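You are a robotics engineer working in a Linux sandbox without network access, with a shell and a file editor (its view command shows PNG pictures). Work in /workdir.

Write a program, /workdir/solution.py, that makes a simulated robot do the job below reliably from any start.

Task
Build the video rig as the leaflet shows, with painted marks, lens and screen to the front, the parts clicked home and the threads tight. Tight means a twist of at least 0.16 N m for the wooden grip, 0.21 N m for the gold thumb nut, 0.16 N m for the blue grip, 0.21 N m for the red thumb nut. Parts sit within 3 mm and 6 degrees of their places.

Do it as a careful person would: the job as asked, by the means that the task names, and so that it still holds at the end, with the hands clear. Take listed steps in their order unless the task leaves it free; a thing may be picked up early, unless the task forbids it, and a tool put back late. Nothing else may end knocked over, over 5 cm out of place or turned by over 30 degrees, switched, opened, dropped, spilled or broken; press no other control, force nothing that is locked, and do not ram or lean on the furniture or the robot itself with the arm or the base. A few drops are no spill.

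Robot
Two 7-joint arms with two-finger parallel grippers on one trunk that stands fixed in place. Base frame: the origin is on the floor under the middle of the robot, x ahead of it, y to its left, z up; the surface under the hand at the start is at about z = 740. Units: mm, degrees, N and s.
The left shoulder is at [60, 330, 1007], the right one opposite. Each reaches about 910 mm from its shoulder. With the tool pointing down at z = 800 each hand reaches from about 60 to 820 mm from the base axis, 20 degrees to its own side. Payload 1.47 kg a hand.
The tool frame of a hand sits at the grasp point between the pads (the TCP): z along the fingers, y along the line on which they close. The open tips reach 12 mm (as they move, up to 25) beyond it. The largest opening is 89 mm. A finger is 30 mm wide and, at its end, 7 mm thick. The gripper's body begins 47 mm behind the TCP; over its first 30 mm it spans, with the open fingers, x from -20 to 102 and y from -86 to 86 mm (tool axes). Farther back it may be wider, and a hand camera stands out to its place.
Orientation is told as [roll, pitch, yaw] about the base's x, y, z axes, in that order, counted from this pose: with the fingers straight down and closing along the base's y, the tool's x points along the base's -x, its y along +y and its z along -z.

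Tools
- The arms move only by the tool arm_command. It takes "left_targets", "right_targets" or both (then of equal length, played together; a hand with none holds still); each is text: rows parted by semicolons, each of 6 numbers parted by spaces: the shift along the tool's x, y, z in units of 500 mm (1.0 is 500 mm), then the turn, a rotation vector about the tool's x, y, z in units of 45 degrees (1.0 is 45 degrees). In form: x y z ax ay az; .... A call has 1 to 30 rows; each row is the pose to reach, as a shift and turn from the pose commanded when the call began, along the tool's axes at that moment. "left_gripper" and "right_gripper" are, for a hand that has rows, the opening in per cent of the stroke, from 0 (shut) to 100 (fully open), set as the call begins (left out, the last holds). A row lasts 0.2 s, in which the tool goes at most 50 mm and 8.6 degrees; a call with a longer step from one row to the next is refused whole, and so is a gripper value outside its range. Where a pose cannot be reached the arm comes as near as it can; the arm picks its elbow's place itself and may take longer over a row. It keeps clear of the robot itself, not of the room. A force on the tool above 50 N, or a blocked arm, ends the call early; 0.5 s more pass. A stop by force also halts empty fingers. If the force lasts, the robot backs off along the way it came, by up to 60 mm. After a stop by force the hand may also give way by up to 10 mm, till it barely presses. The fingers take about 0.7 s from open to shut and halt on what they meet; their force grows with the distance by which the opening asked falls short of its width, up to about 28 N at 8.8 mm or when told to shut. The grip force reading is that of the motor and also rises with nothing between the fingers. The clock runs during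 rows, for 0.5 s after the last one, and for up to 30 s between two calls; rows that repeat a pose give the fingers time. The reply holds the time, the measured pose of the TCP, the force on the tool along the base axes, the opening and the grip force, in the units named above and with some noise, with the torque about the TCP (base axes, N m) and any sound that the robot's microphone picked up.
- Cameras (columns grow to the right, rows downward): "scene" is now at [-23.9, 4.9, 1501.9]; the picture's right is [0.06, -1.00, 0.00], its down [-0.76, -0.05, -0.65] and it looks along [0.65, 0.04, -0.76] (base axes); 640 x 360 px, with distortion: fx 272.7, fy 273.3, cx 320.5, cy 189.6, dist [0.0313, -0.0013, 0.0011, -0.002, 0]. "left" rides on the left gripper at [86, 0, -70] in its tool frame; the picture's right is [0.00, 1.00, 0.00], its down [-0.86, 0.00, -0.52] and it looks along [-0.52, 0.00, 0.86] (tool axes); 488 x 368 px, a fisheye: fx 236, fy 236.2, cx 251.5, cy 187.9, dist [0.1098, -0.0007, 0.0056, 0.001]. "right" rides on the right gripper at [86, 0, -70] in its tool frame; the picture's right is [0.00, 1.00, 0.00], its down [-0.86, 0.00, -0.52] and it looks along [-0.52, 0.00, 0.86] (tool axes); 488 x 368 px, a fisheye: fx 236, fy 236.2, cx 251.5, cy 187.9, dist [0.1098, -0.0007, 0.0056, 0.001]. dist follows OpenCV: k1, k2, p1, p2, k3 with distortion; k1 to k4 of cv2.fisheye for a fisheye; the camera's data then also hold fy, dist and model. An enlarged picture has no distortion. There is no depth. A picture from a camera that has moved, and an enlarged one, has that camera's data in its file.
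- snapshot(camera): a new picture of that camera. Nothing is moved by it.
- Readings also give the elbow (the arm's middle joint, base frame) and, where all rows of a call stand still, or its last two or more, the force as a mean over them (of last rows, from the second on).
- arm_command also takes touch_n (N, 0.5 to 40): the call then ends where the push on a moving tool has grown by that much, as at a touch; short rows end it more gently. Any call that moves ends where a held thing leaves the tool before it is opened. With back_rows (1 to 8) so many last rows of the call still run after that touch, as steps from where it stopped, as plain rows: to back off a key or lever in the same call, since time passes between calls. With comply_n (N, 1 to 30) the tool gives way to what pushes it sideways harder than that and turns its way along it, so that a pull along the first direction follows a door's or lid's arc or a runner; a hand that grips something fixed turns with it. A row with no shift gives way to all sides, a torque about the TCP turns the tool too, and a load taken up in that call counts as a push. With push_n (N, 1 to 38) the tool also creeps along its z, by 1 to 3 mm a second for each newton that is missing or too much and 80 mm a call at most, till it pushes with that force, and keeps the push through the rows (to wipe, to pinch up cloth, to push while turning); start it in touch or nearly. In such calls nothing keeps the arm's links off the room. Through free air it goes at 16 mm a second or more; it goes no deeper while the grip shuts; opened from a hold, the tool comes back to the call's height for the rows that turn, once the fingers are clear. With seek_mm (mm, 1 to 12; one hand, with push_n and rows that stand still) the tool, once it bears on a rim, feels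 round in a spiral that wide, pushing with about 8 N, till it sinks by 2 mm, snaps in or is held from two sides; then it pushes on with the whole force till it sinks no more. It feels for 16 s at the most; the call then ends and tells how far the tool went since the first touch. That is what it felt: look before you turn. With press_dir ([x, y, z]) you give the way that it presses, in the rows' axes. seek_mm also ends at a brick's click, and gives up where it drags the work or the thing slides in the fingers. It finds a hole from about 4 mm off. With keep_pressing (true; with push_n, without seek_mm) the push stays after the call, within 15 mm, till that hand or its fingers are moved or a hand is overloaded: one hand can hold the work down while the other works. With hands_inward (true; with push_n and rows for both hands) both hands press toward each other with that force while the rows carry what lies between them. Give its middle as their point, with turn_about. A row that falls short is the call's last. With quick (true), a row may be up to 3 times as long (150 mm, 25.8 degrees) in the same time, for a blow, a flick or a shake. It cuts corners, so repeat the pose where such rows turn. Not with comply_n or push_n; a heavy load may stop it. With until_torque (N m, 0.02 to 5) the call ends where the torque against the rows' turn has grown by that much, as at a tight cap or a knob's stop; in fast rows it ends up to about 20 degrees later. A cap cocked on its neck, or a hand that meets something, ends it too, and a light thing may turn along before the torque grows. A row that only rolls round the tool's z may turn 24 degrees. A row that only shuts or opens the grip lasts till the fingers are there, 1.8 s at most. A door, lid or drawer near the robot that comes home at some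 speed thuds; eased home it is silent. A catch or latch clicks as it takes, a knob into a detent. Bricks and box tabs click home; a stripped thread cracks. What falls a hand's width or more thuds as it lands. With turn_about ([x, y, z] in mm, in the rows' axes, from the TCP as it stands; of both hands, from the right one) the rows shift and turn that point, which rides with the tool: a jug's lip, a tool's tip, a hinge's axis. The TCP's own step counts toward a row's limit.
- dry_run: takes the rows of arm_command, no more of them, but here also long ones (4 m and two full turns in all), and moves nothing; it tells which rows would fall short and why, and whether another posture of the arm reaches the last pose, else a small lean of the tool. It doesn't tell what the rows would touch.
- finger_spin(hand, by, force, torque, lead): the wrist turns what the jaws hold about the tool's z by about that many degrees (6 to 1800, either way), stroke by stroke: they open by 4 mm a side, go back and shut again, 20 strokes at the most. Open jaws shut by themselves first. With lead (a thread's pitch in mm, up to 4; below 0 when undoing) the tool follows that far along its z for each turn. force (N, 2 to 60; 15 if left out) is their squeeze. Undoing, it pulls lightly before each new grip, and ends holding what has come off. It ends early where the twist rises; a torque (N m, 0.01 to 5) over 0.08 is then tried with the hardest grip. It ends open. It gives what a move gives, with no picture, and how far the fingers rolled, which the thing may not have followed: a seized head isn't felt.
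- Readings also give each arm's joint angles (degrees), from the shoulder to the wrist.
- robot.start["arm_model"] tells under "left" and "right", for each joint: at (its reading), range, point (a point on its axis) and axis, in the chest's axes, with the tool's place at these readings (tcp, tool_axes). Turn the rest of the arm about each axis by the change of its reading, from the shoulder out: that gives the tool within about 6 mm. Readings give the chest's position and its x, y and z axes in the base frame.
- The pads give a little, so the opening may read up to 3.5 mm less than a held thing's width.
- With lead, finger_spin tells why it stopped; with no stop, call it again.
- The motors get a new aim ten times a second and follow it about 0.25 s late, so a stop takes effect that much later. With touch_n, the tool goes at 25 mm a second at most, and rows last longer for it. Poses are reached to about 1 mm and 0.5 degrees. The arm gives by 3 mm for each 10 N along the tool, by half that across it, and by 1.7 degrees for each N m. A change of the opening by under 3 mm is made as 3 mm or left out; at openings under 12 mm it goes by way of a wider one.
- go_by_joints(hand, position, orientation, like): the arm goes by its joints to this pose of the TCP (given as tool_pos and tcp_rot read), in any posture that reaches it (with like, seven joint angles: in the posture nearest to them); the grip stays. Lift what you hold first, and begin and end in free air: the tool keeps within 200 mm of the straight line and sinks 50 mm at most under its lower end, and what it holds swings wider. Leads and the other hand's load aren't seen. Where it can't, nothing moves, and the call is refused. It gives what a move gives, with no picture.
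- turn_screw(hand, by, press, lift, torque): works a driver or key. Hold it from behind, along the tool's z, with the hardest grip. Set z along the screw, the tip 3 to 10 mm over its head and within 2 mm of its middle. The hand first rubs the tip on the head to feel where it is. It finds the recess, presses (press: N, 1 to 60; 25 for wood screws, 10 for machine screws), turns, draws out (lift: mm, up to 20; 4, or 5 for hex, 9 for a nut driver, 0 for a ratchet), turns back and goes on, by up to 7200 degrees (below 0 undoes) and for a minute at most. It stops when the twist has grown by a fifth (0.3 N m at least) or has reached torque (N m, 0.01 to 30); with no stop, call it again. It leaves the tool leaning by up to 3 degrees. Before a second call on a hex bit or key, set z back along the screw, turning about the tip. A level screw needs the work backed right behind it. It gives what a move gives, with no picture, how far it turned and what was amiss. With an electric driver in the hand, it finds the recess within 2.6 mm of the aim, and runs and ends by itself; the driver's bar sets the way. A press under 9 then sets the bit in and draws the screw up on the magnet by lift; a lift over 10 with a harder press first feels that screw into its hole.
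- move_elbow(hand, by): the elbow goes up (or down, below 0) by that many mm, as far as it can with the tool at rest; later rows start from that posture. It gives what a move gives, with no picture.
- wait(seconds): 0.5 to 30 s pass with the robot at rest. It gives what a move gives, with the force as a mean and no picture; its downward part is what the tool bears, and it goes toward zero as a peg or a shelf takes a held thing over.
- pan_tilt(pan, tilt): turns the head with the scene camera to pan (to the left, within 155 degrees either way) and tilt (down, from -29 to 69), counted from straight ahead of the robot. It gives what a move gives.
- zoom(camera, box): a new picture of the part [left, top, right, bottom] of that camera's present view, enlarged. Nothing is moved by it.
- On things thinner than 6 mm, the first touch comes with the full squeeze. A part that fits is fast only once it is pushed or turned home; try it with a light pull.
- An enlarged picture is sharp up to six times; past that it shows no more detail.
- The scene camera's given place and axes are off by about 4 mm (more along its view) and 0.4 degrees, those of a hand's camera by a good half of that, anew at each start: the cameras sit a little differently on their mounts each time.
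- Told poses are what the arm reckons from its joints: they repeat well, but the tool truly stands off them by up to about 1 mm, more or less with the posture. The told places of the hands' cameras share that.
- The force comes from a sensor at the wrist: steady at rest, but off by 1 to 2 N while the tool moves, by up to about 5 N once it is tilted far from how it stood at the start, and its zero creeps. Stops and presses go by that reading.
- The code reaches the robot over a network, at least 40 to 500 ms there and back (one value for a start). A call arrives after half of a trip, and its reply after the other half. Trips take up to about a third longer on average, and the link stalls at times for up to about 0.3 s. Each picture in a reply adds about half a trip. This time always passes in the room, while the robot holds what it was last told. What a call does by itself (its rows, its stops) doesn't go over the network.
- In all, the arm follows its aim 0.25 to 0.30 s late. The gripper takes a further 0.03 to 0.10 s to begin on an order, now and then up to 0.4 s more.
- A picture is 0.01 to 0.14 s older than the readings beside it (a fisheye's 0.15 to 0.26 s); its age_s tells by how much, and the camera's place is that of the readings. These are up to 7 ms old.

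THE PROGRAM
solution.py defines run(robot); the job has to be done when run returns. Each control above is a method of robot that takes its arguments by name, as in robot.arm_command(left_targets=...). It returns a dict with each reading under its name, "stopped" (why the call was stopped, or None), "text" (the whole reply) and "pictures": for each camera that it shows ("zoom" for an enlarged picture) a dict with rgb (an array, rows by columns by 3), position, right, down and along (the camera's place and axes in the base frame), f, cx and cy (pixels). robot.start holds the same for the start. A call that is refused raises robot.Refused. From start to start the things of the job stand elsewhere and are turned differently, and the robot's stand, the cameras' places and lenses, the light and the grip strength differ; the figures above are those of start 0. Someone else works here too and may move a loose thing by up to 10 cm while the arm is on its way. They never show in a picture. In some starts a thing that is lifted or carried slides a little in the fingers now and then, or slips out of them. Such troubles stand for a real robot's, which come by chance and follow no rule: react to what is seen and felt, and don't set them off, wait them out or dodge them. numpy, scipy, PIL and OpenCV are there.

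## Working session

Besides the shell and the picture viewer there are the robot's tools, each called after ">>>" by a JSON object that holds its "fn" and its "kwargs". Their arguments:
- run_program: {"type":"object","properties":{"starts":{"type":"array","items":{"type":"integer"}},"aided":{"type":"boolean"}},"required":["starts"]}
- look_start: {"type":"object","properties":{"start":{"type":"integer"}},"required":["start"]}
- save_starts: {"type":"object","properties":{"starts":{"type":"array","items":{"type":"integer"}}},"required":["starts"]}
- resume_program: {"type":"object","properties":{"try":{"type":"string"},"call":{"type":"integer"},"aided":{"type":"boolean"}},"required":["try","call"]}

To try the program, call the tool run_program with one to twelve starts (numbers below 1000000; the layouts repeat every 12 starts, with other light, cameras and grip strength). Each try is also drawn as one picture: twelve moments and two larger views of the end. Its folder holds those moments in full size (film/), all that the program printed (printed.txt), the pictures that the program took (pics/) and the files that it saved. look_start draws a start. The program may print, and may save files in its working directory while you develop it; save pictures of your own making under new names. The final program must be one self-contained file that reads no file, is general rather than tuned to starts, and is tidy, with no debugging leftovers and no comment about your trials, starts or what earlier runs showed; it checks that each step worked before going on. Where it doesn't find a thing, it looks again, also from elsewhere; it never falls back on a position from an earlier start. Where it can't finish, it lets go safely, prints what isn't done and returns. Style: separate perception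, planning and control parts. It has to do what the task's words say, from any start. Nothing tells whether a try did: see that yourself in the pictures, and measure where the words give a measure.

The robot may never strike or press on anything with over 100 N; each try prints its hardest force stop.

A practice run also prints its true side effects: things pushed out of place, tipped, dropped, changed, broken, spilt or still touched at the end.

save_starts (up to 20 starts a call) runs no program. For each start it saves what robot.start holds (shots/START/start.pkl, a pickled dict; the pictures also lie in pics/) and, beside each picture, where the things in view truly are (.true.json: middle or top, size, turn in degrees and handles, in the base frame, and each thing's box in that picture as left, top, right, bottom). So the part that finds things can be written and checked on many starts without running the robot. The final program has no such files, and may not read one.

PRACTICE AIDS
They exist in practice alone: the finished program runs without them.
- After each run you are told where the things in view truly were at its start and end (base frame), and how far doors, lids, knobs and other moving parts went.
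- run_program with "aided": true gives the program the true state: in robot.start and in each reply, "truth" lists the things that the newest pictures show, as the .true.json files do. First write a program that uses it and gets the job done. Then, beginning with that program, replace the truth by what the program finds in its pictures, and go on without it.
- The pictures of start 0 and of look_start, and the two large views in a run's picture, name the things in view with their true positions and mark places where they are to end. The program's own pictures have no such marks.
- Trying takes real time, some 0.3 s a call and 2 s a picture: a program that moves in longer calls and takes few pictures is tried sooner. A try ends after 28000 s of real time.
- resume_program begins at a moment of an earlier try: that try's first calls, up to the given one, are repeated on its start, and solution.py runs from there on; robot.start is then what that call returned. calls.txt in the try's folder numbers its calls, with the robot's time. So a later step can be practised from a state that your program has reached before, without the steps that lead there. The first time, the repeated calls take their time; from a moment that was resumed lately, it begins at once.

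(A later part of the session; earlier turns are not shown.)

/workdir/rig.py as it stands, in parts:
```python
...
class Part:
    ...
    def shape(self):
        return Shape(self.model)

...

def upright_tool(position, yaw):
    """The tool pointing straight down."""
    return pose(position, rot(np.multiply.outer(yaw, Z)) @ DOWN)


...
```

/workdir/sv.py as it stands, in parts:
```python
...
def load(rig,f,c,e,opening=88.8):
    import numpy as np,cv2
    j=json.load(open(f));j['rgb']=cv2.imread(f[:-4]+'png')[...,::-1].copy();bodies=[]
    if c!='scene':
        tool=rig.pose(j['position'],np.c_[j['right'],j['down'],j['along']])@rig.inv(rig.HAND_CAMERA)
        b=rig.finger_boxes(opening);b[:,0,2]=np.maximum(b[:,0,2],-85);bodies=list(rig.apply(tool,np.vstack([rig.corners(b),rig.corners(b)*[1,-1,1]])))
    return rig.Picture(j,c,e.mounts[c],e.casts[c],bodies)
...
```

View /workdir/v/f1.jpg

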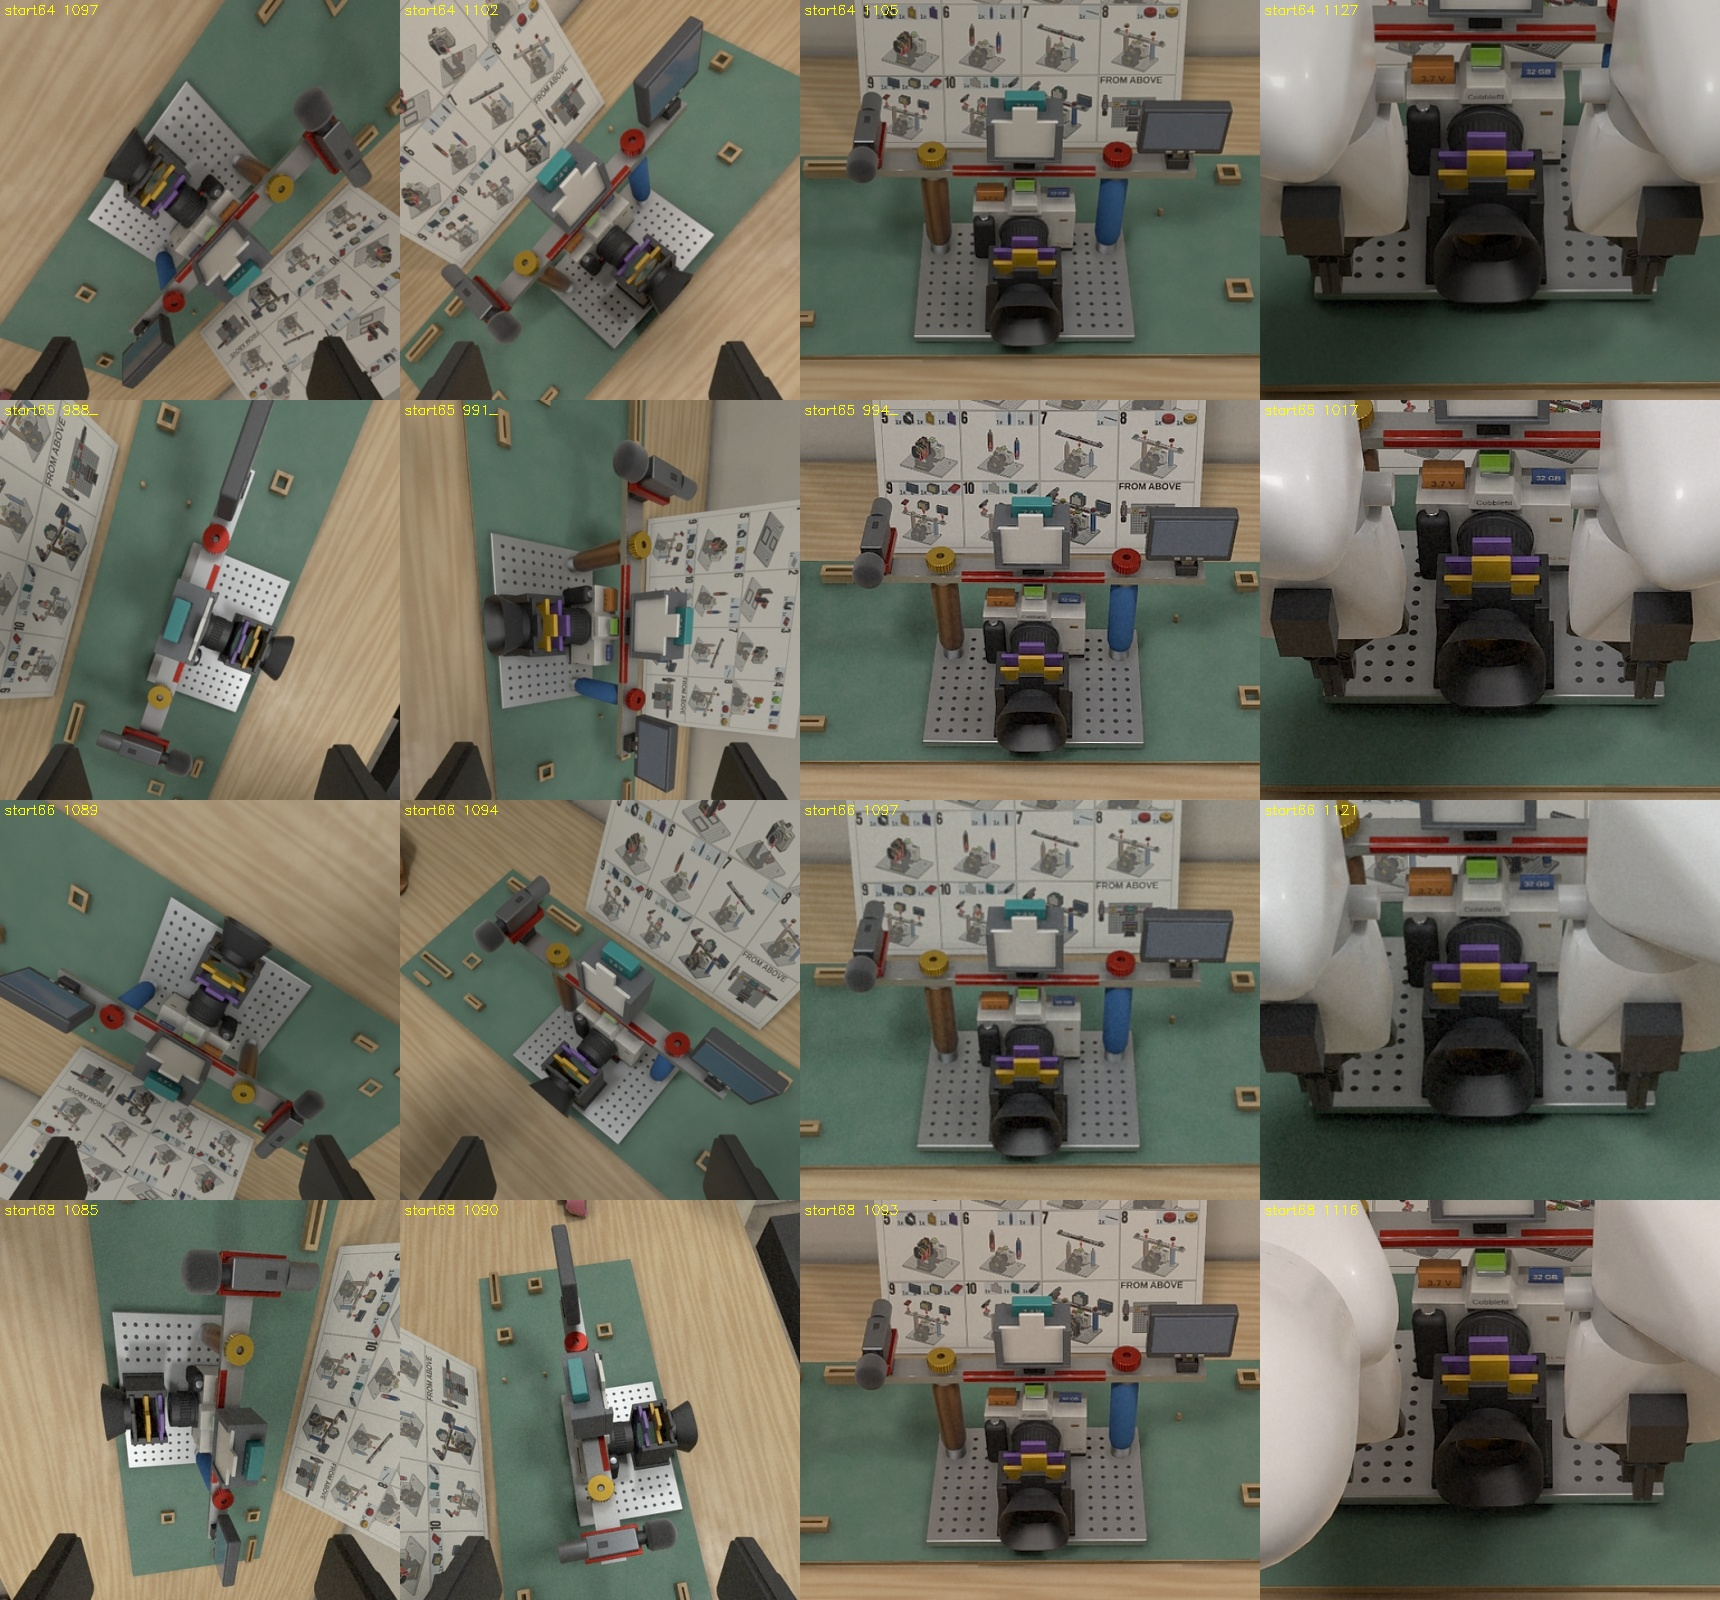

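```bash
cd /workdir; cat src/h_job.py
```

```text
# ======================================================================================================
# The job
# ======================================================================================================

TABLE_LEVEL = 740.0
WHOLE_TABLE = (240, 1020), (-780, 780)
BUILD_X = 592.0             # the base plate is drawn this near, so that both arms reach the top of the rig
LENIENCE = 0.33             # for a second try, when a part's colours have not been recognised
PRESS_FORCES = 7, 15, 23, 30, 36
TORQUE_MARGIN = 1.5         # threads are tightened this much beyond what they need


class RigMoved(Trouble):
    """The pictures do not show the rig where it was."""


class Survey:
    """Looks the table over with all three cameras."""

    def __init__(self, arms, eyes):
        self.arms, self.eyes = arms, eyes

    def overview(self, region):
        """Views of a region from the head and from above; the hands begin and end parked."""
        pictures = self.eyes.tiles("scene", region, (TABLE_LEVEL, TABLE_LEVEL + 110), 3, 2)
        for hand in HANDS:
            middle = np.mean(region[1]) + SIDE[hand] * np.ptp(region[1]) / 4
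            for x, tilt in ((520, 10), (640, 30)):
                R = rot(-tilt * Y) @ rot(180 * Z) @ DOWN
                self.arms.go_by_joints(hand, pose((x, middle, 1180) - R @ HAND_CAMERA[:3, 3], R))
                pictures += [self.eyes.picture(hand, np.array([left, 30]), np.array([left + 186, 216])) for left in (70, 247)]
            self.arms.go_by_joints(hand, parked(hand))
        return pictures

    def plate_views(self, plate, ground):
        """Close pictures of the base plate from many sides, by both hands."""
        target, pictures = apply(plate.pose, 12 * Z), []
        for hand in HANDS:
            tools = viewpoints(hand, target, 300, Obstacles(ground, [plate.skin]))
            for tool in sorted(varied(tools[(tools[:, 2, 3] > 935) & (tools[:, 0, 3] < 700)], 4), key=lambda T: posture(hand, T)[1]):
                above = shifted(tool, (-30, 0, 70))
                self.arms.go_by_joints(hand, above)
                self.arms.follow(hand, np.array([*line(above, tool), tool]))
                pictures.append(self.eyes.close_up(hand, target, 135))
                self.arms.move(hand, above)
            self.arms.go_by_joints(hand, parked(hand))
        return pictures

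    def first_look(self):
        """Finds the ground, the base plate and the parts, and on the way how the cameras sit."""
        for hand in HANDS:
            self.arms.go_by_joints(hand, parked(hand))
        self.eyes.face_table()
        pictures = self.overview(((330, 900), (-560, 600)))
        self.eyes.learn_casts(pictures)
        ground = find_ground([Evidence(picture) for picture in pictures], TABLE_LEVEL)
        views = [Evidence(picture, ground) for picture in pictures]
        sighting = find_upright(PLATE, views, ground, [], ((450, 800), (-300, 300)))
        if sighting is None:
            raise Trouble("the base plate is not in view")
        close = [self.eyes.close_up("scene", sighting.thing.middle, 110)] + self.plate_views(sighting.thing, ground)
        pairs = [(picture, plate_in(picture, ground, sighting.thing)) for picture in close]
        pairs = [pair for pair in pairs if pair[1] is not None]
        if len(pairs) < 5:
            raise Trouble("the base plate is not seen well enough")
        where, self.eyes.mounts = calibrate(pairs, TABLE_LEVEL)
        for picture in pictures:
            picture.pose = picture.told @ self.eyes.mounts[picture.camera]
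        plate = Thing(PLATE, where)
        ground = find_ground([Evidence(picture) for picture in pictures], where[2, 3] - MAT_THICKNESS)
        scene = Scene(ground, {PLATE: plate}, {}, [], np.zeros((0, 3)), pose((min(BUILD_X, where[0, 3]), *where[1:3, 3])))
        views = [Evidence(picture, ground, [plate]) for picture in pictures]
        leaflet = find_upright(LEAFLET, views, ground, [plate], ((700, 1000), (-300, 300)))
        if leaflet:
            scene.fixtures.append(leaflet.thing)
            for view in views:
                view.claim(leaflet.thing)
        sides = ground.mat(110)[:, 1]
        found = find_all(KIT, views, ground, scene.things(), ((320, 920), (sides.min(), sides.max())))
        scene.loose = {thing.part: thing for thing in found}
        scene.clutter = find_clutter(views, ground, scene.things(), ((260, 1000), (-800, 800)))
        return scene


class Builder:
    """Puts the parts in, one after the other, checking each step."""

    def __init__(self, arms, eyes, scene):
        self.arms, self.eyes, self.scene = arms, eyes, scene
        self.hands = Hands(arms, scene)
        self.home = scene.rig[PLATE].pose
        self.marks = {}             # how sure it is, for each part, which way its mark faces
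        self.fast = set()           # the parts that have clicked home or been screwed tight
        self.pull_out = set()       # the parts that sit badly and have to be put in anew
        self.askew = []             # the built-in parts that have come loose under what they carry
        self.not_at_seat = set()    # the lost parts that have been looked for at their seats
        self.shunned = []           # grasps that failed, as hand and tool pose
        self.vain_drags = 0         # how often in a row a part has stayed where it was when it was to be drawn away
        self.random = np.random.default_rng(0)

    # ---- Looking

    def pictures(self, hand, place, radius):
        return [self.eyes.close_up(camera, place, radius) for camera in (hand, "scene")]

    def views(self, pictures, part, lenience=0.0):
        """The evidence of these pictures about a part."""
        views = [Evidence(picture, self.scene.ground, self.scene.things(part, PLATE), lenience) for picture in pictures]
        for view in views:
            view.count_as_ground(self.scene.rig[PLATE])
        return views

    def note(self, thing, views):
        """Takes down where a loose part lies and which way it faces."""
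        scene, part = self.scene, thing.part
        thing.pose = levelled(thing)
        if part in scene.loose:
            poses = thing.pose @ part.twins
            turns = gap(poses[:, None] @ part.spins, scene.loose[part].pose)[1].min(1)
            thing.pose = poses[turns.argmin()]
            if turns.min() > 40:
                self.marks.pop(part, None)
        T, certainty = facing(thing, views, scene.things(part))
        if certainty >= self.marks.get(part, MARK_UNKNOWN):
            thing.pose, self.marks[part] = T, certainty
        scene.loose[part] = thing
        scene.lost.pop(part, None)
        return thing

    def make_sure(self, thing, pictures):
        """Checks a loose part's pose with fresh pictures and takes it down; None if it is not there."""
        scene, part = self.scene, thing.part
        for lenience in (0.0, LENIENCE):
            fresh, earlier = self.views(pictures, part, lenience), self.views(thing.pictures, part, lenience)
            seen = recheck(thing, fresh, earlier, scene.floor(thing.skin[:, 2].min() + 6), scene.things(part))
            if seen:
                return self.note(seen, [view for view in fresh + earlier if view.picture in seen.pictures])
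        return None

    def look_again(self, hand, part):
        """Looks at a loose part from where the hand is; it may have been moved."""
        thing = self.scene.loose[part]
        return self.make_sure(thing, self.pictures(hand, thing.middle, part.shape.radius + 28)) or self.search(part)

    def look_round(self, place, radius, count):
        """Pictures of a place from the head and from several sides."""
        hand = min(HANDS, key=lambda h: np.linalg.norm(place - shoulder(h)) - 60 * (not self.hands.is_parked(h)))
        pictures, tools = [], viewpoints(hand, place, 130 + 1.3 * radius, self.scene.obstacles())
        for tool in varied(tools, count, self.random.uniform(0, 20, len(tools))):
            with suppress(Trouble):
                self.hands.travel(hand, tool, STROKE)
                pictures.append(self.eyes.close_up(hand, place, radius))
        self.hands.park(hand)
        return pictures + [self.eyes.close_up("scene", place, radius)]

    def search(self, part):
        """Finds a part that is not where it was: first at its seat, then round its last place, then on the whole table."""
        scene = self.scene
        if part in scene.loose:
            scene.lost[part] = scene.loose.pop(part)
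        lost = scene.lost.get(part)
        if lost and part not in self.not_at_seat and PARTS[part.parent] in scene.rig and misfit(lost, scene.seat(part))[0] < 12:
            self.not_at_seat.add(part)
            views = self.views(self.look_round(lost.middle, part.shape.radius + 40, 2), part)
            guess = fit_at_seat(lost, scene.seat(part), views, scene.things(), 1.4)
            if guess:
                return self.note(guess.things[0], views)
        self.marks.pop(part, None)
        refuted = []
        for lenience, sweeps in zip((0.0, LENIENCE), itertools.tee(self.sweeps(part))):
            for pictures, region in sweeps:
                found = self.find_among(pictures, part, region, lenience, refuted)
                if found:
                    return found
        self.not_at_seat.discard(part)
        raise Trouble("it is nowhere to be seen")

    def sweeps(self, part):
        """Pictures, and the region that they show: round the last place of a lost part, then of the whole table."""
        scene = self.scene
        if part in scene.lost:
            place = np.r_[scene.lost[part].middle[:2], scene.ground.level + 20]
            yield self.look_round(place, 130 + part.shape.radius / 2, 3), around(place, 150)
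        for hand in HANDS:
            self.hands.park(hand)
        yield Survey(self.arms, self.eyes).overview(WHOLE_TABLE), WHOLE_TABLE

    def find_among(self, pictures, part, region, lenience, refuted):
        """Looks for a part in these pictures, on the ground and on the rig, and makes sure of it from nearby.
        What turns out to be something else is added to the refuted things."""
        scene = self.scene
        mistakable = list(scene.loose.values()) if lenience else []
        for _ in range(2):
            views, count = self.views(pictures, part, lenience), len(refuted)
            for view in views:
                view.keep_to_table(scene.ground)
                for thing in refuted:
                    view.claim(thing)
            sightings = [find(part, views, scene.floor(level), scene.things(), region) for level in (0, np.inf)]
            for sighting in sorted(filter(None, sightings), key=lambda s: -s.merit):
                thing = sighting.thing
                if all(np.linalg.norm(thing.middle - other.middle) > 13 for other in refuted + mistakable):
                    thing.pictures = tuple(view.picture for view in showing(thing, views))
                    seen = self.make_sure(thing, self.look_round(thing.middle, part.shape.radius + 28, 2))
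                    if seen:
                        return seen
                refuted.append(thing)
            if len(refuted) == count:
                break
        return None

    def make_out_mark(self, part):
        """Looks at a part from the sides where its mark may be; tells whether it is then known which way it faces."""
        scene, thing = self.scene, self.scene.loose[part]
        if len(part.twins) == 1:
            return True
        for T in (thing.pose @ np.array(part.twins)[:, None] @ part.spins).reshape(-1, 4, 4):
            if self.marks.get(part) != MARK_SEEN and gap(pose(thing.middle), pose(scene.loose[part].middle))[0] < 10:
                view = plan_view(apply(T, part.mark_place), T[:3, :3] @ part.mark_normal, scene, part)
                if view:
                    self.hands.travel(*view, STROKE)
                    self.look_again(view[0], part)
        return self.marks.get(part, MARK_UNKNOWN) > MARK_UNKNOWN

    def look_in_hand(self, place, radius, *cameras):
        """Sees how the held part lies in the hand; returns the guess of it and the views."""
        grip, scene = self.hands.grip, self.scene
        tool = self.arms.tool(grip.hand)
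        views = [Evidence(self.eyes.close_up(camera, place, radius)) for camera in (grip.hand, "scene", *cameras)]
        guess = fit_in_hand(self.hands.held(), tool, views, scene.things())
        if guess.support > 0.4:
            grip.load.pose = inv(tool) @ guess.pose
        return guess, views

    def find_rig(self, pictures, others=()):
        """Brings the rig's place up to date."""
        scene = self.scene
        if not fit_rig(scene, pictures, [*scene.loose.values(), *others]):
            raise RigMoved("the rig is not where it was")

    def search_rig(self):
        """Looks for the rig with the head and from several sides."""
        scene, plate = self.scene, self.scene.rig[PLATE]
        for hand in HANDS:
            self.hands.park(hand)
        pictures = self.eyes.tiles("scene", around(plate.middle, 260), (plate.middle[2], plate.middle[2] + 200), 2, 1)
        views = [Evidence(picture, scene.ground, scene.fixtures) for picture in pictures]
        sighting = find_upright(whole_rig(scene), views, scene.ground, [], around(plate.middle, 120))
        if sighting and sighting.quality > 0.5:
            scene.move_rig(sighting.thing.pose)
        fit_rig(scene, self.look_round(plate.middle + 40 * Z, 170, 2), scene.loose.values())

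    # ---- Moving loose parts

    def pick_up(self, part, aside=False):
        """Takes a part as its next transfer demands, after a fresh look; returns that transfer."""
        scene, hands = self.scene, self.hands
        if part not in scene.loose:
            self.search(part)
        for _ in range(5):
            transfer = plan_transfer(scene.loose[part], scene, self.shunned, aside)
            hand, grasp = transfer.hand, transfer.grasp
            try:
                hands.travel(hand, backed(transfer.source @ grasp.pose, STANDOFF), grasp.width + transfer.spread)
                stand = self.arms.tool(hand)
                sources = self.look_again(hand, part).pose @ part.spins
                source = sources[gap(sources, transfer.source)[1].argmin()]
                tool = source @ grasp.pose
                if (np.less(gap(tool, transfer.source @ grasp.pose), (9, 10)).all() and gap(stand, self.arms.tool(hand))[0] < 1
                        and np.isfinite(table_cost(scene.obstacles(part), hand, tool, grasp, transfer.spread - 2))):
                    self.not_at_seat.discard(part)
                    hands.take(hand, Thing(part, source), grasp)
                    return transfer
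            except Slipped:
                raise
            except Trouble:
                self.shunned.append((hand, transfer.source @ grasp.pose))
                raise
        raise Trouble("it does not lie as it seemed to")

    def put_down(self, target=None):
< truncated lines 284-385 >
...."""
        scene, before = self.scene, self.scene.loose[part]
        self.hands.travel(hand, backed(tool, 40), 0)
        self.hands.drag(hand, tool, end)
        scene.loose[part] = Thing(part, end @ inv(tool) @ before.pose)
        moved = np.linalg.norm(self.look_again(hand, part).middle - before.middle) > 8
        self.vain_drags = 0 if moved else self.vain_drags + 1

    def clear_away(self, bar_too, *but):
        """Moves the parts that lie where the rig will need the room."""
        def cleared(part):
            thing = self.scene.loose.get(part) or self.search(part)
            return not in_the_way(thing.skin, self.scene, bar_too).any() or self.move_aside(part)

        for part in list(self.scene.loose):
            if part not in {*but, *self.fast}:
                self.persist(part, partial(cleared, part), 8)

    # ---- Moving the base plate

    def draw_plate_near(self):
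        """Takes the base plate by its front frame and slides it to the site."""
        arms, hands, scene = self.arms, self.hands, self.scene
        plate, width = scene.rig[PLATE], 60.4
        if np.less(gap(plate.pose, scene.site), (10, 3)).all():
            return True
        hand = "left" if plate.pose[1, 3] > 0 else "right"
        grasp = upright_tool((FRONT_X, 0, 12 + fingertip(width + 10)), 90 * SIDE[hand])
        hands.travel(hand, backed(plate.pose @ grasp, STANDOFF), width + 10)
        self.find_rig(self.pictures(hand, plate.middle, 130))
        arms.move(hand, backed(plate.pose @ grasp, 7), 20)
        arms.move(hand, backed(plate.pose @ grasp, -4), 1.2, touch_n=3)
        arms.move(hand, backed(arms.tool(hand), fingertip(width) - fingertip(width + 10) + 1.6))
        arms.stay(hand, 1, width - 10)
        if abs(arms.opening(hand) - width) < 4:
            held = inv(arms.tool(hand)) @ plate.pose
            arms.move(hand, scene.site @ inv(held), 6, touch_n=25)
            scene.move_rig(arms.tool(hand) @ held)
        arms.stay(hand, 1, width + 10)
        hands.withdraw(hand, STANDOFF)
        self.find_rig(self.pictures(hand, plate.middle, 130))
        return np.less(gap(plate.pose, scene.site), (10, 3)).all()

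    def push_plate_back(self):
        """Slides the rig back to where the base plate lay; tells whether it is there."""
        hands, plate = self.hands, self.scene.rig[PLATE]
        if np.less(gap(plate.pose, self.home), (2.5, 1.2)).all():
            return True
        for hand in HANDS:
            hands.park(hand)
        for hand in HANDS:
            hands.go(hand, shifted(plate.pose @ pushing_pose(hand), -16 * plate.pose[:3, 0]), 0)
        for goal in (self.home @ pose(-6 * X), self.home):
            self.find_rig([self.eyes.close_up(camera, plate.middle, 150) for camera in ("scene",) + HANDS])
            hands.push_plate(goal)
        for hand in HANDS:
            hands.withdraw(hand, STANDOFF)
        self.find_rig([self.eyes.close_up(camera, plate.middle, 150) for camera in ("scene",) + HANDS])
        return np.less(gap(plate.pose, self.home), (25, 10)).all()

    # ---- Building

    def aim(self):
        """From above its seat: lines the held part up by eye; returns the seat."""
        hands, scene, grip = self.hands, self.scene, self.hands.grip
        part = grip.load.part
        parent, hover = PARTS[part.parent], pose((part.entry + HOVER) * Z)
        for attempt in range(4):
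            mouth = apply(scene.seat(part), (part.entry + 0.35 * part.shape.high[2]) * Z)
            guess, views = self.look_in_hand(mouth, part.shape.radius + 32)
            pictures = [view.picture for view in views]
            T, certainty = facing(guess.things[0], views, scene.things())
            if part.turns == 1 and certainty >= self.marks.get(part, MARK_UNKNOWN) - 1 and certainty and gap(T, guess.pose)[1] > 90:
                self.marks.pop(part, None)
                raise Trouble("its mark does not face the front")
            other = better_lookalike(guess.things[0], self.arms.tool(grip.hand), views, scene.things()) if attempt == 0 else None
            if other:
                grip.load.pose = inv(self.arms.tool(grip.hand)) @ other.pose
                raise Trouble("it is the wrong way round in the hand")
            if guess.support < 0.4 or part.joint == "thread" and not on_tool_axis(grip):
                raise Trouble("it is not in the hand as it should be")
            self.find_rig(pictures, guess.things)
            seats = fit_pair(guess, scene.rig[parent], pictures, scene.things(parent)) @ part.spins
            seat = seats[gap(seats, guess.pose)[1].argmin()]
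            grip.load.pose = inv(self.arms.tool(grip.hand)) @ guess.pose
            off, turn = gap(guess.pose, seat @ hover)
            if off < 2.5 and turn < 2:
                return seat
            tool = seat @ hover @ inv(grip.load.pose)
            if turn > 25 or not reaches(grip.hand, tool, 2, 160) or scene.obstacles().room(grip.hand, tool, grip.grasp.width) < 1:
                break
            self.arms.follow(grip.hand, np.array([*line(self.arms.tool(grip.hand), tool, 10), tool]))
            hands.check_grip()
        raise Trouble("it cannot be lined up in this grasp")

    def put_in(self, target):
        """Puts the held part into its seat and lets go; tells whether it is built in."""
        hands, scene, grip = self.hands, self.scene, self.hands.grip
        part, hand, clicks = grip.load.part, grip.hand, self.arms.clicks
        above = shifted(target, np.outer(part.entry + HOVER + np.array([10, 17, 24]), Z)) @ inv(grip.load.pose)
        hands.travel(hand, above[np.sum(reaches(hand, above[1:], 4))])
        for offsets in SEARCHES:
            seat = self.aim()
            rise = letting_go(scene.obstacles(), hand, seat @ inv(grip.load.pose), grip.grasp.width, part, -0.3)[1]
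            if rise is None:
                raise Trouble("the fingers have no room at the seat")
            if hands.insert(seat, rise, offsets):
                break
        else:
            raise Trouble("it does not go in")
        if part.joint == "thread":
            fast = hands.screw_on(TORQUE_MARGIN * part.tight)
        else:
            fast = self.arms.clicks > clicks
            hands.let_go()
        if fast:
            self.fast.add(part)
        hands.withdraw(hand)
        return self.secure(part, hand)

    def look_at_seat(self, hand, part):
        """Sees how a part sits that was left at its seat; returns that seat."""
        scene, thing = self.scene, self.scene.loose[part]
        place, radius = apply(scene.seat(part), (part.entry + part.shape.high[2]) / 2 * Z), part.shape.radius + 30
        pictures = self.pictures(hand, place, radius) if hand else self.look_round(place, radius, 2)
        self.find_rig(pictures)
        guess = fit_at_seat(thing, scene.seat(part), self.views(pictures, part), scene.things(part))
        if guess is None and hand:
            return self.look_at_seat(None, part)
        if guess is None:
            self.fast.discard(part)
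            scene.lost[part] = scene.loose.pop(part)
            raise Trouble("it is not in its seat")
        parent = PARTS[part.parent]
        seat = fit_pair(guess, scene.rig[parent], pictures, scene.things(part, parent))
        scene.loose[part] = guess.things[0]
        return seat

    def sits_well(self, part, seat):
        return np.less(misfit(self.scene.loose[part], seat), (4.5, 3, 5.5) if part in self.fast else (2.5, 2.2, 4.5)).all()

    def secure(self, part, hand=None):
        """Checks a part that is in its seat, and drives it home if need be; tells whether it is built in."""
        scene, felt_home, put_there = self.scene, False, hand is not None
        for attempt in range(3):
            seat = self.look_at_seat(hand, part)
            if hand and not self.sits_well(part, seat) and (part in self.fast or not in_mouth(scene.loose[part], seat)):
                seat = self.look_at_seat(None, part)
            well, inside = self.sits_well(part, seat), in_mouth(scene.loose[part], seat)
            if (well or inside and felt_home) and (part in self.fast or part.joint == "slide" and (put_there or felt_home)):
                scene.rig[part] = Thing(part, scene.seat(part))
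                del scene.loose[part]
                return True
            if attempt == 2 or not inside:
                break
            if part.joint == "thread":
                hand = self.tighten(part)
            else:
                hand, height = self.press(part, seat, hand)
                felt_home = abs(height) < 2
                if height < -4.5:
                    scene.lost[part] = scene.loose.pop(part)
                    raise Trouble("it is not in its seat")
        self.fast.discard(part)
        self.pull_out.add(part)
        return False

    def press(self, part, seat, hand):
        """Presses a part home with shut fingertips; returns the hand that did it, and how far above its seat it felt the part."""
        scene, thing, clicks = self.scene, self.scene.loose[part], self.arms.clicks
        hand, tool = plan_press(Thing(part, seat), scene.obstacles(part), [hand, OTHER[hand]] if hand else list(HANDS))
        self.hands.travel(hand, shifted(tool, (max(misfit(thing, seat)[1], 0) + 9) * Z), 0)
        height = self.hands.press_home(hand, tool, PRESS_FORCES if part.joint == "click" else (7,))
        if self.arms.clicks > clicks:
            self.fast.add(part)
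        return hand, height

    def tighten(self, part):
        """Takes a part that stands on its thread and screws it tight; returns the hand that did it."""
        transfer = Regrasps(self.scene.loose[part], self.scene).search(0)
        if transfer is None:
            raise Trouble("no grasp is free")
        hand, grasp = transfer.hand, transfer.grasp
        self.hands.travel(hand, backed(transfer.source @ grasp.pose, STANDOFF), grasp.width + transfer.spread)
        self.hands.grasp(hand, Thing(part, transfer.source), grasp)
        if self.hands.screw_on(TORQUE_MARGIN * part.tight):
            self.fast.add(part)
        self.hands.withdraw(hand)
        return hand

    def advance(self, part):
        """Takes a part one transfer further; tells whether it is built in."""
        scene = self.scene
        if part not in scene.loose:
            self.search(part)
        seated = in_mouth(scene.loose[part], scene.seat(part))
        if seated and part not in self.pull_out:
            return self.secure(part)
        self.pull_out.discard(part)
        way = self.vain_drags < 3 and plan_slide(scene.loose[part], scene)
        if way:
            return self.drag(part, *way)
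        try:
            transfer = self.pick_up(part, aside=not self.make_out_mark(part))
        except Blocked:
            return self.make_room(part)
        except Caught:
            if seated and part.joint == "click":
                self.fast.add(part)
            raise
        try:
            if transfer.onward:
                self.hand_over(transfer.onward)
                transfer = transfer.onward
            return self.put_in(transfer.target) if transfer.final else self.put_down(transfer.target)
        except Trouble as trouble:
            if not isinstance(trouble, Slipped):
                self.shunned.append((transfer.hand, transfer.target @ transfer.grasp.pose))
            raise

    def build_in(self, part):
        if part is BAR:
            self.clear_away(True, part)
        self.shunned, self.vain_drags = [], 0
        self.persist(part, partial(self.advance, part), 40)

    def press_back(self, part):
        """Takes a closer look at a built-in part that seems to have come loose, and presses it home; tells whether it sits well."""
        scene, clicks = self.scene, self.arms.clicks
        pictures = self.look_round(scene.rig[part].middle, part.shape.radius + 60, 2)
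        self.find_rig(pictures)
        if not is_askew(scene, part, pictures):
            return True
        hand, tool = plan_press_through(scene, part)
        self.hands.travel(hand, shifted(tool, (part.entry + 9) * Z), 0)
        self.hands.press_home(hand, tool, PRESS_FORCES)
        return self.arms.clicks > clicks

    def audit(self):
        """Looks the rig over from three sides; parts that are no longer in it are taken for lost, loose ones are pressed back."""
        scene = self.scene
        pictures = self.look_round(apply(scene.rig[PLATE].pose, (20, 0, 110)), 210, 2)
        self.find_rig(pictures)
        views = [Evidence(picture) for picture in pictures]
        for part in KIT[::-1]:
            alike, area = colour_areas(scene.rig[part], views, scene.things(part))
            if alike < 0.25 * area - 20 and all(PARTS[other.parent] is not part for other in KIT if other in scene.rig):
                scene.lost[part] = scene.rig.pop(part)
                self.fast.discard(part)
        carriers = [part for part in KIT if part in self.fast and len(scene.carried(part)) > 1]
        self.askew = [part for part in carriers if is_askew(scene, part, pictures)]
        for part in list(self.askew):
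            self.persist(part, partial(self.press_back, part), 3)
            self.askew.remove(part)

    def build(self):
        """Builds in, in the leaflet's order, whatever is not in the rig."""
        self.clear_away(False)
        self.persist(PLATE, self.draw_plate_near, 4)
        for _ in range(2):
            for part in KIT:
                if part not in self.scene.rig:
                    self.build_in(part)
            with suppress(*SETBACKS):
                self.audit()
            if len(self.scene.rig) > len(KIT):
                break

    def finish(self):
        """Empties the hands, slides the rig back and takes the hands away; tells whether the rig is back."""
        with suppress(Trouble):
            self.recover(None)
            if self.hands.grip:
                self.hands.let_go()
        try:
            self.persist(PLATE, self.push_plate_back, 3)
            return True
        except Trouble:
            return False
        finally:
            for hand in HANDS:
                with suppress(Trouble):
                    self.hands.park(hand)


def survey(arms, eyes):
    for _ in range(2):
        with suppress(*SETBACKS):
            return Survey(arms, eyes).first_look()
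    return None


def run(robot):
    arms = Arms(robot)
    eyes = Eyes(arms)
    scene = survey(arms, eyes)
    if scene is None:
        print("Nothing is built: the base plate was not found.")
        return
    builder = Builder(arms, eyes, scene)
    try:
        builder.build()
    except Trouble as trouble:
        print(f"Gave up: {trouble}.")
    if not builder.finish():
        print("Not done: the base plate is not back in its place.")
    missing = [part.name for part in KIT if part not in scene.rig or part in builder.askew]
    print(f"Not done: {', '.join(missing)}." if missing else "The rig is built.")
```

```bash
cd /workdir; python3 - <<'EOF'
import glob,json,cv2,numpy as np
fs=sorted(glob.glob('runs/040_start67/pics/*_zoom.json'),key=lambda f:int(f.split('/')[-1].split('_')[0]))
fs=[f for f in fs if 825<=int(f.split('/')[-1].split('_')[0])<=897]
ims=[]
for f in fs:
    n=int(f.split('/')[-1].split('_')[0])
    if 872<n<885 or n in(866,867,868,869): continue
    j=json.load(open(f));print(n,[round(x) for x in j['position']],[round(x,2) for x in j['along']],round(j['f']))
    im=cv2.imread(f[:-4]+'png');h,w=im.shape[:2];s=380/max(h,w);im=cv2.resize(im,None,fx=s,fy=s);c=np.zeros((380,380,3),np.uint8);c[:im.shape[0],:im.shape[1]]=im
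    cv2.putText(c,str(n),(4,16),0,.6,(0,255,255),2);ims.append(c)
while len(ims)%4: ims.append(ims[0]*0)
cv2.imwrite('v/a.jpg',np.vstack([np.hstack(ims[i:i+4]) for i in range(0,len(ims),4)]))
EOF
sed -n 283,388p src/h_job.py
```

```text
835 [664, 45, 1042] [-0.14, 0.5, -0.85] 792
836 [-24, 0, 1501] [0.64, 0.0, -0.77] 1469
842 [480, -300, 901] [-0.51, -0.0, -0.86] 923
843 [-24, 0, 1501] [0.64, 0.0, -0.77] 1471
854 [538, -54, 1042] [-0.1, -0.59, -0.8] 437
859 [451, -70, 1041] [0.22, -0.16, -0.96] 445
862 [551, -379, 998] [-0.3, 0.67, -0.68] 436
865 [-24, 0, 1501] [0.64, 0.0, -0.77] 1192
870 [-24, 0, 1501] [0.64, 0.0, -0.77] 807
871 [-24, 0, 1501] [0.64, 0.0, -0.77] 806
888 [590, -623, 914] [-0.11, 0.59, -0.8] 962
893 [555, -428, 888] [0.13, -0.78, -0.61] 958
896 [-24, 0, 1501] [0.64, 0.0, -0.77] 1471
    def put_down(self, target=None):
        """Puts the held part down in this pose, or else wherever that is easiest."""
        hands, scene, grip = self.hands, self.scene, self.hands.grip
        for _ in range(3):
            if target is None or not fits_there(grip, target, scene):
                target = easiest_rest(grip, hands.held(), scene)
            above = shifted(target, LIFT * Z)
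            hands.travel(grip.hand, above @ inv(grip.load.pose))
            self.look_in_hand(hands.held().middle, grip.load.part.shape.radius + 15)
            if np.less(gap(hands.held().pose, above), (9, 8)).all() and fits_there(grip, target, scene):
                break
        hands.set_down(target)

    def hand_over(self, transfer):
        """Passes the held part to the other hand, which is to make this transfer."""
        hands, giver, grasp = self.hands, self.hands.grip, transfer.grasp
        radius = giver.load.part.shape.radius + 25
        hands.travel(giver.hand, transfer.source @ inv(giver.load.pose))
        self.look_in_hand(hands.held().middle, radius)
        hands.reach(transfer.hand, backed(hands.held().pose @ grasp.pose, STANDOFF), grasp.width + transfer.spread)
        guess, _ = self.look_in_hand(hands.held().middle, radius, transfer.hand)
        if guess.support < 0.4 or hands_apart(np.eye(4), giver.grasp.width, giver.load.pose @ grasp.pose, grasp.width) < 0:
            raise Trouble("the other hand cannot take it as it lies")
        hands.take_over(transfer.hand, grasp)

    def persist(self, part, step, tries):
        """Repeats a step with a part till it tells that it is done, clearing up after each setback."""
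        dead_ends = 0
        for _ in range(tries):
            calls = self.arms.calls
            try:
                if self.hands.grip:
                    self.get_rid()
                if step():
                    return
            except SETBACKS as trouble:
                print(f"Setback with the {part.name}: {trouble}.")
                self.recover(trouble)
                dead_ends += 2 * isinstance(trouble, Blocked) or self.arms.calls == calls
                if dead_ends > 9:
                    break
        raise Trouble(f"no headway with the {part.name}")

    def recover(self, trouble):
        """Gets the hands free and empty, and finds what has gone astray."""
        hands, scene = self.hands, self.scene
        for _ in range(3):
            with suppress(*SETBACKS):
                if hands.grip:
                    idle = OTHER[hands.grip.hand]
                    if not hands.is_parked(idle):
                        hands.withdraw(idle, STANDOFF)
                    self.get_rid()
                for hand in HANDS:
                    if scene.obstacles().room(hand, self.arms.tool(hand), self.arms.opening(hand)) < 12:
                        hands.withdraw(hand)
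                break
        with suppress(*SETBACKS):
            if isinstance(trouble, RigMoved):
                self.search_rig()
            for part in list(scene.lost) if isinstance(trouble, Slipped) else ():
                self.vain_drags = 0
                self.search(part)

    def get_rid(self):
        """Puts down what is held; if it is caught in the rig, it is left there."""
        hands, part = self.hands, self.hands.grip.load.part
        parent = self.scene.rig.get(PARTS[part.parent])
        beside, height, _ = misfit(hands.held(), self.scene.seat(part)) if parent else (np.inf, 0, 0)
        if hands.lift(max(part.entry + 20 - height, 10) if beside < 15 else 15):
            self.put_down()
        else:
            hands.let_go()

    def move_aside(self, part, depth=0):
        """Puts a part down somewhere free; tells whether that is done, or only room was made for it."""
        try:
            transfer = self.pick_up(part, aside=True)
        except Blocked:
            return self.make_room(part, depth)
        self.put_down(transfer.target)
        return True

    def make_room(self, part, depth=0):
        """Moves away a neighbour that keeps the fingers from a part, or else draws the part into the open."""
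        scene, thing = self.scene, self.scene.loose[part]
        for other in neighbours(thing, scene) if depth < 2 else ():
            with suppress(Blocked):
                self.move_aside(other.part, depth + 1)
                return False
        if depth > 0:
            raise Blocked("no grasp is free")
        try:
            way = plan_drag(thing, scene, self.vain_drags)
        except Blocked:
            scene.pare_clutter(thing)
            self.search(part)
            raise
        self.drag(part, *way)
        return False

    def drag(self, part, hand, tool, end):
        """Slides a part along the ground under the fingertips, and sees where it has got to."""
        scene, before = self.scene, self.scene.loose[part]
        self.hands.travel(hand, backed(tool, 40), 0)
        self.hands.drag(hand, tool, end)
```

View /workdir/v/a.jpg

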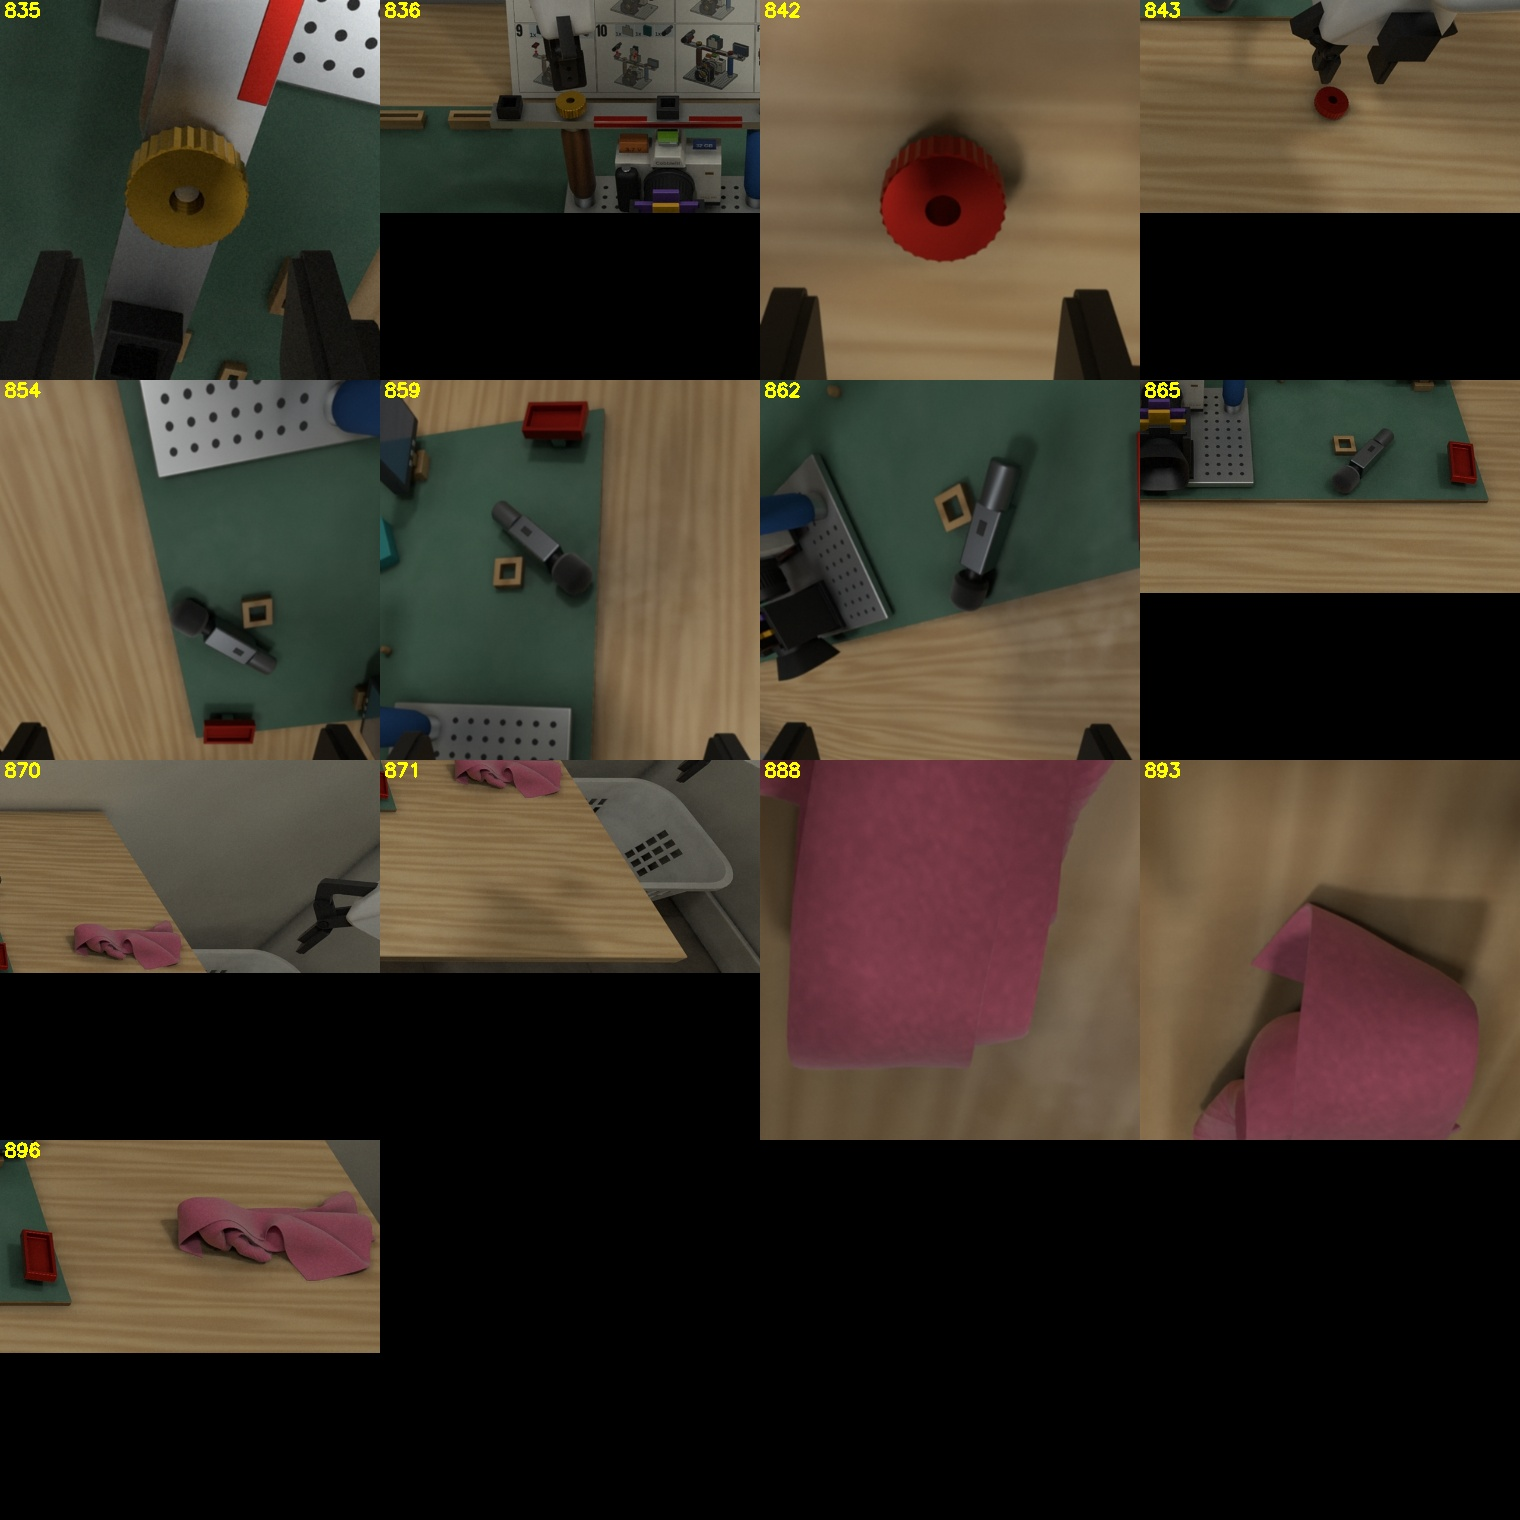

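```bash
cd /workdir; md5sum solution.py cand_040.py
```

```text
852655f6dd096a5c514d8359b5245d89  solution.py
852655f6dd096a5c514d8359b5245d89  cand_040.py
```

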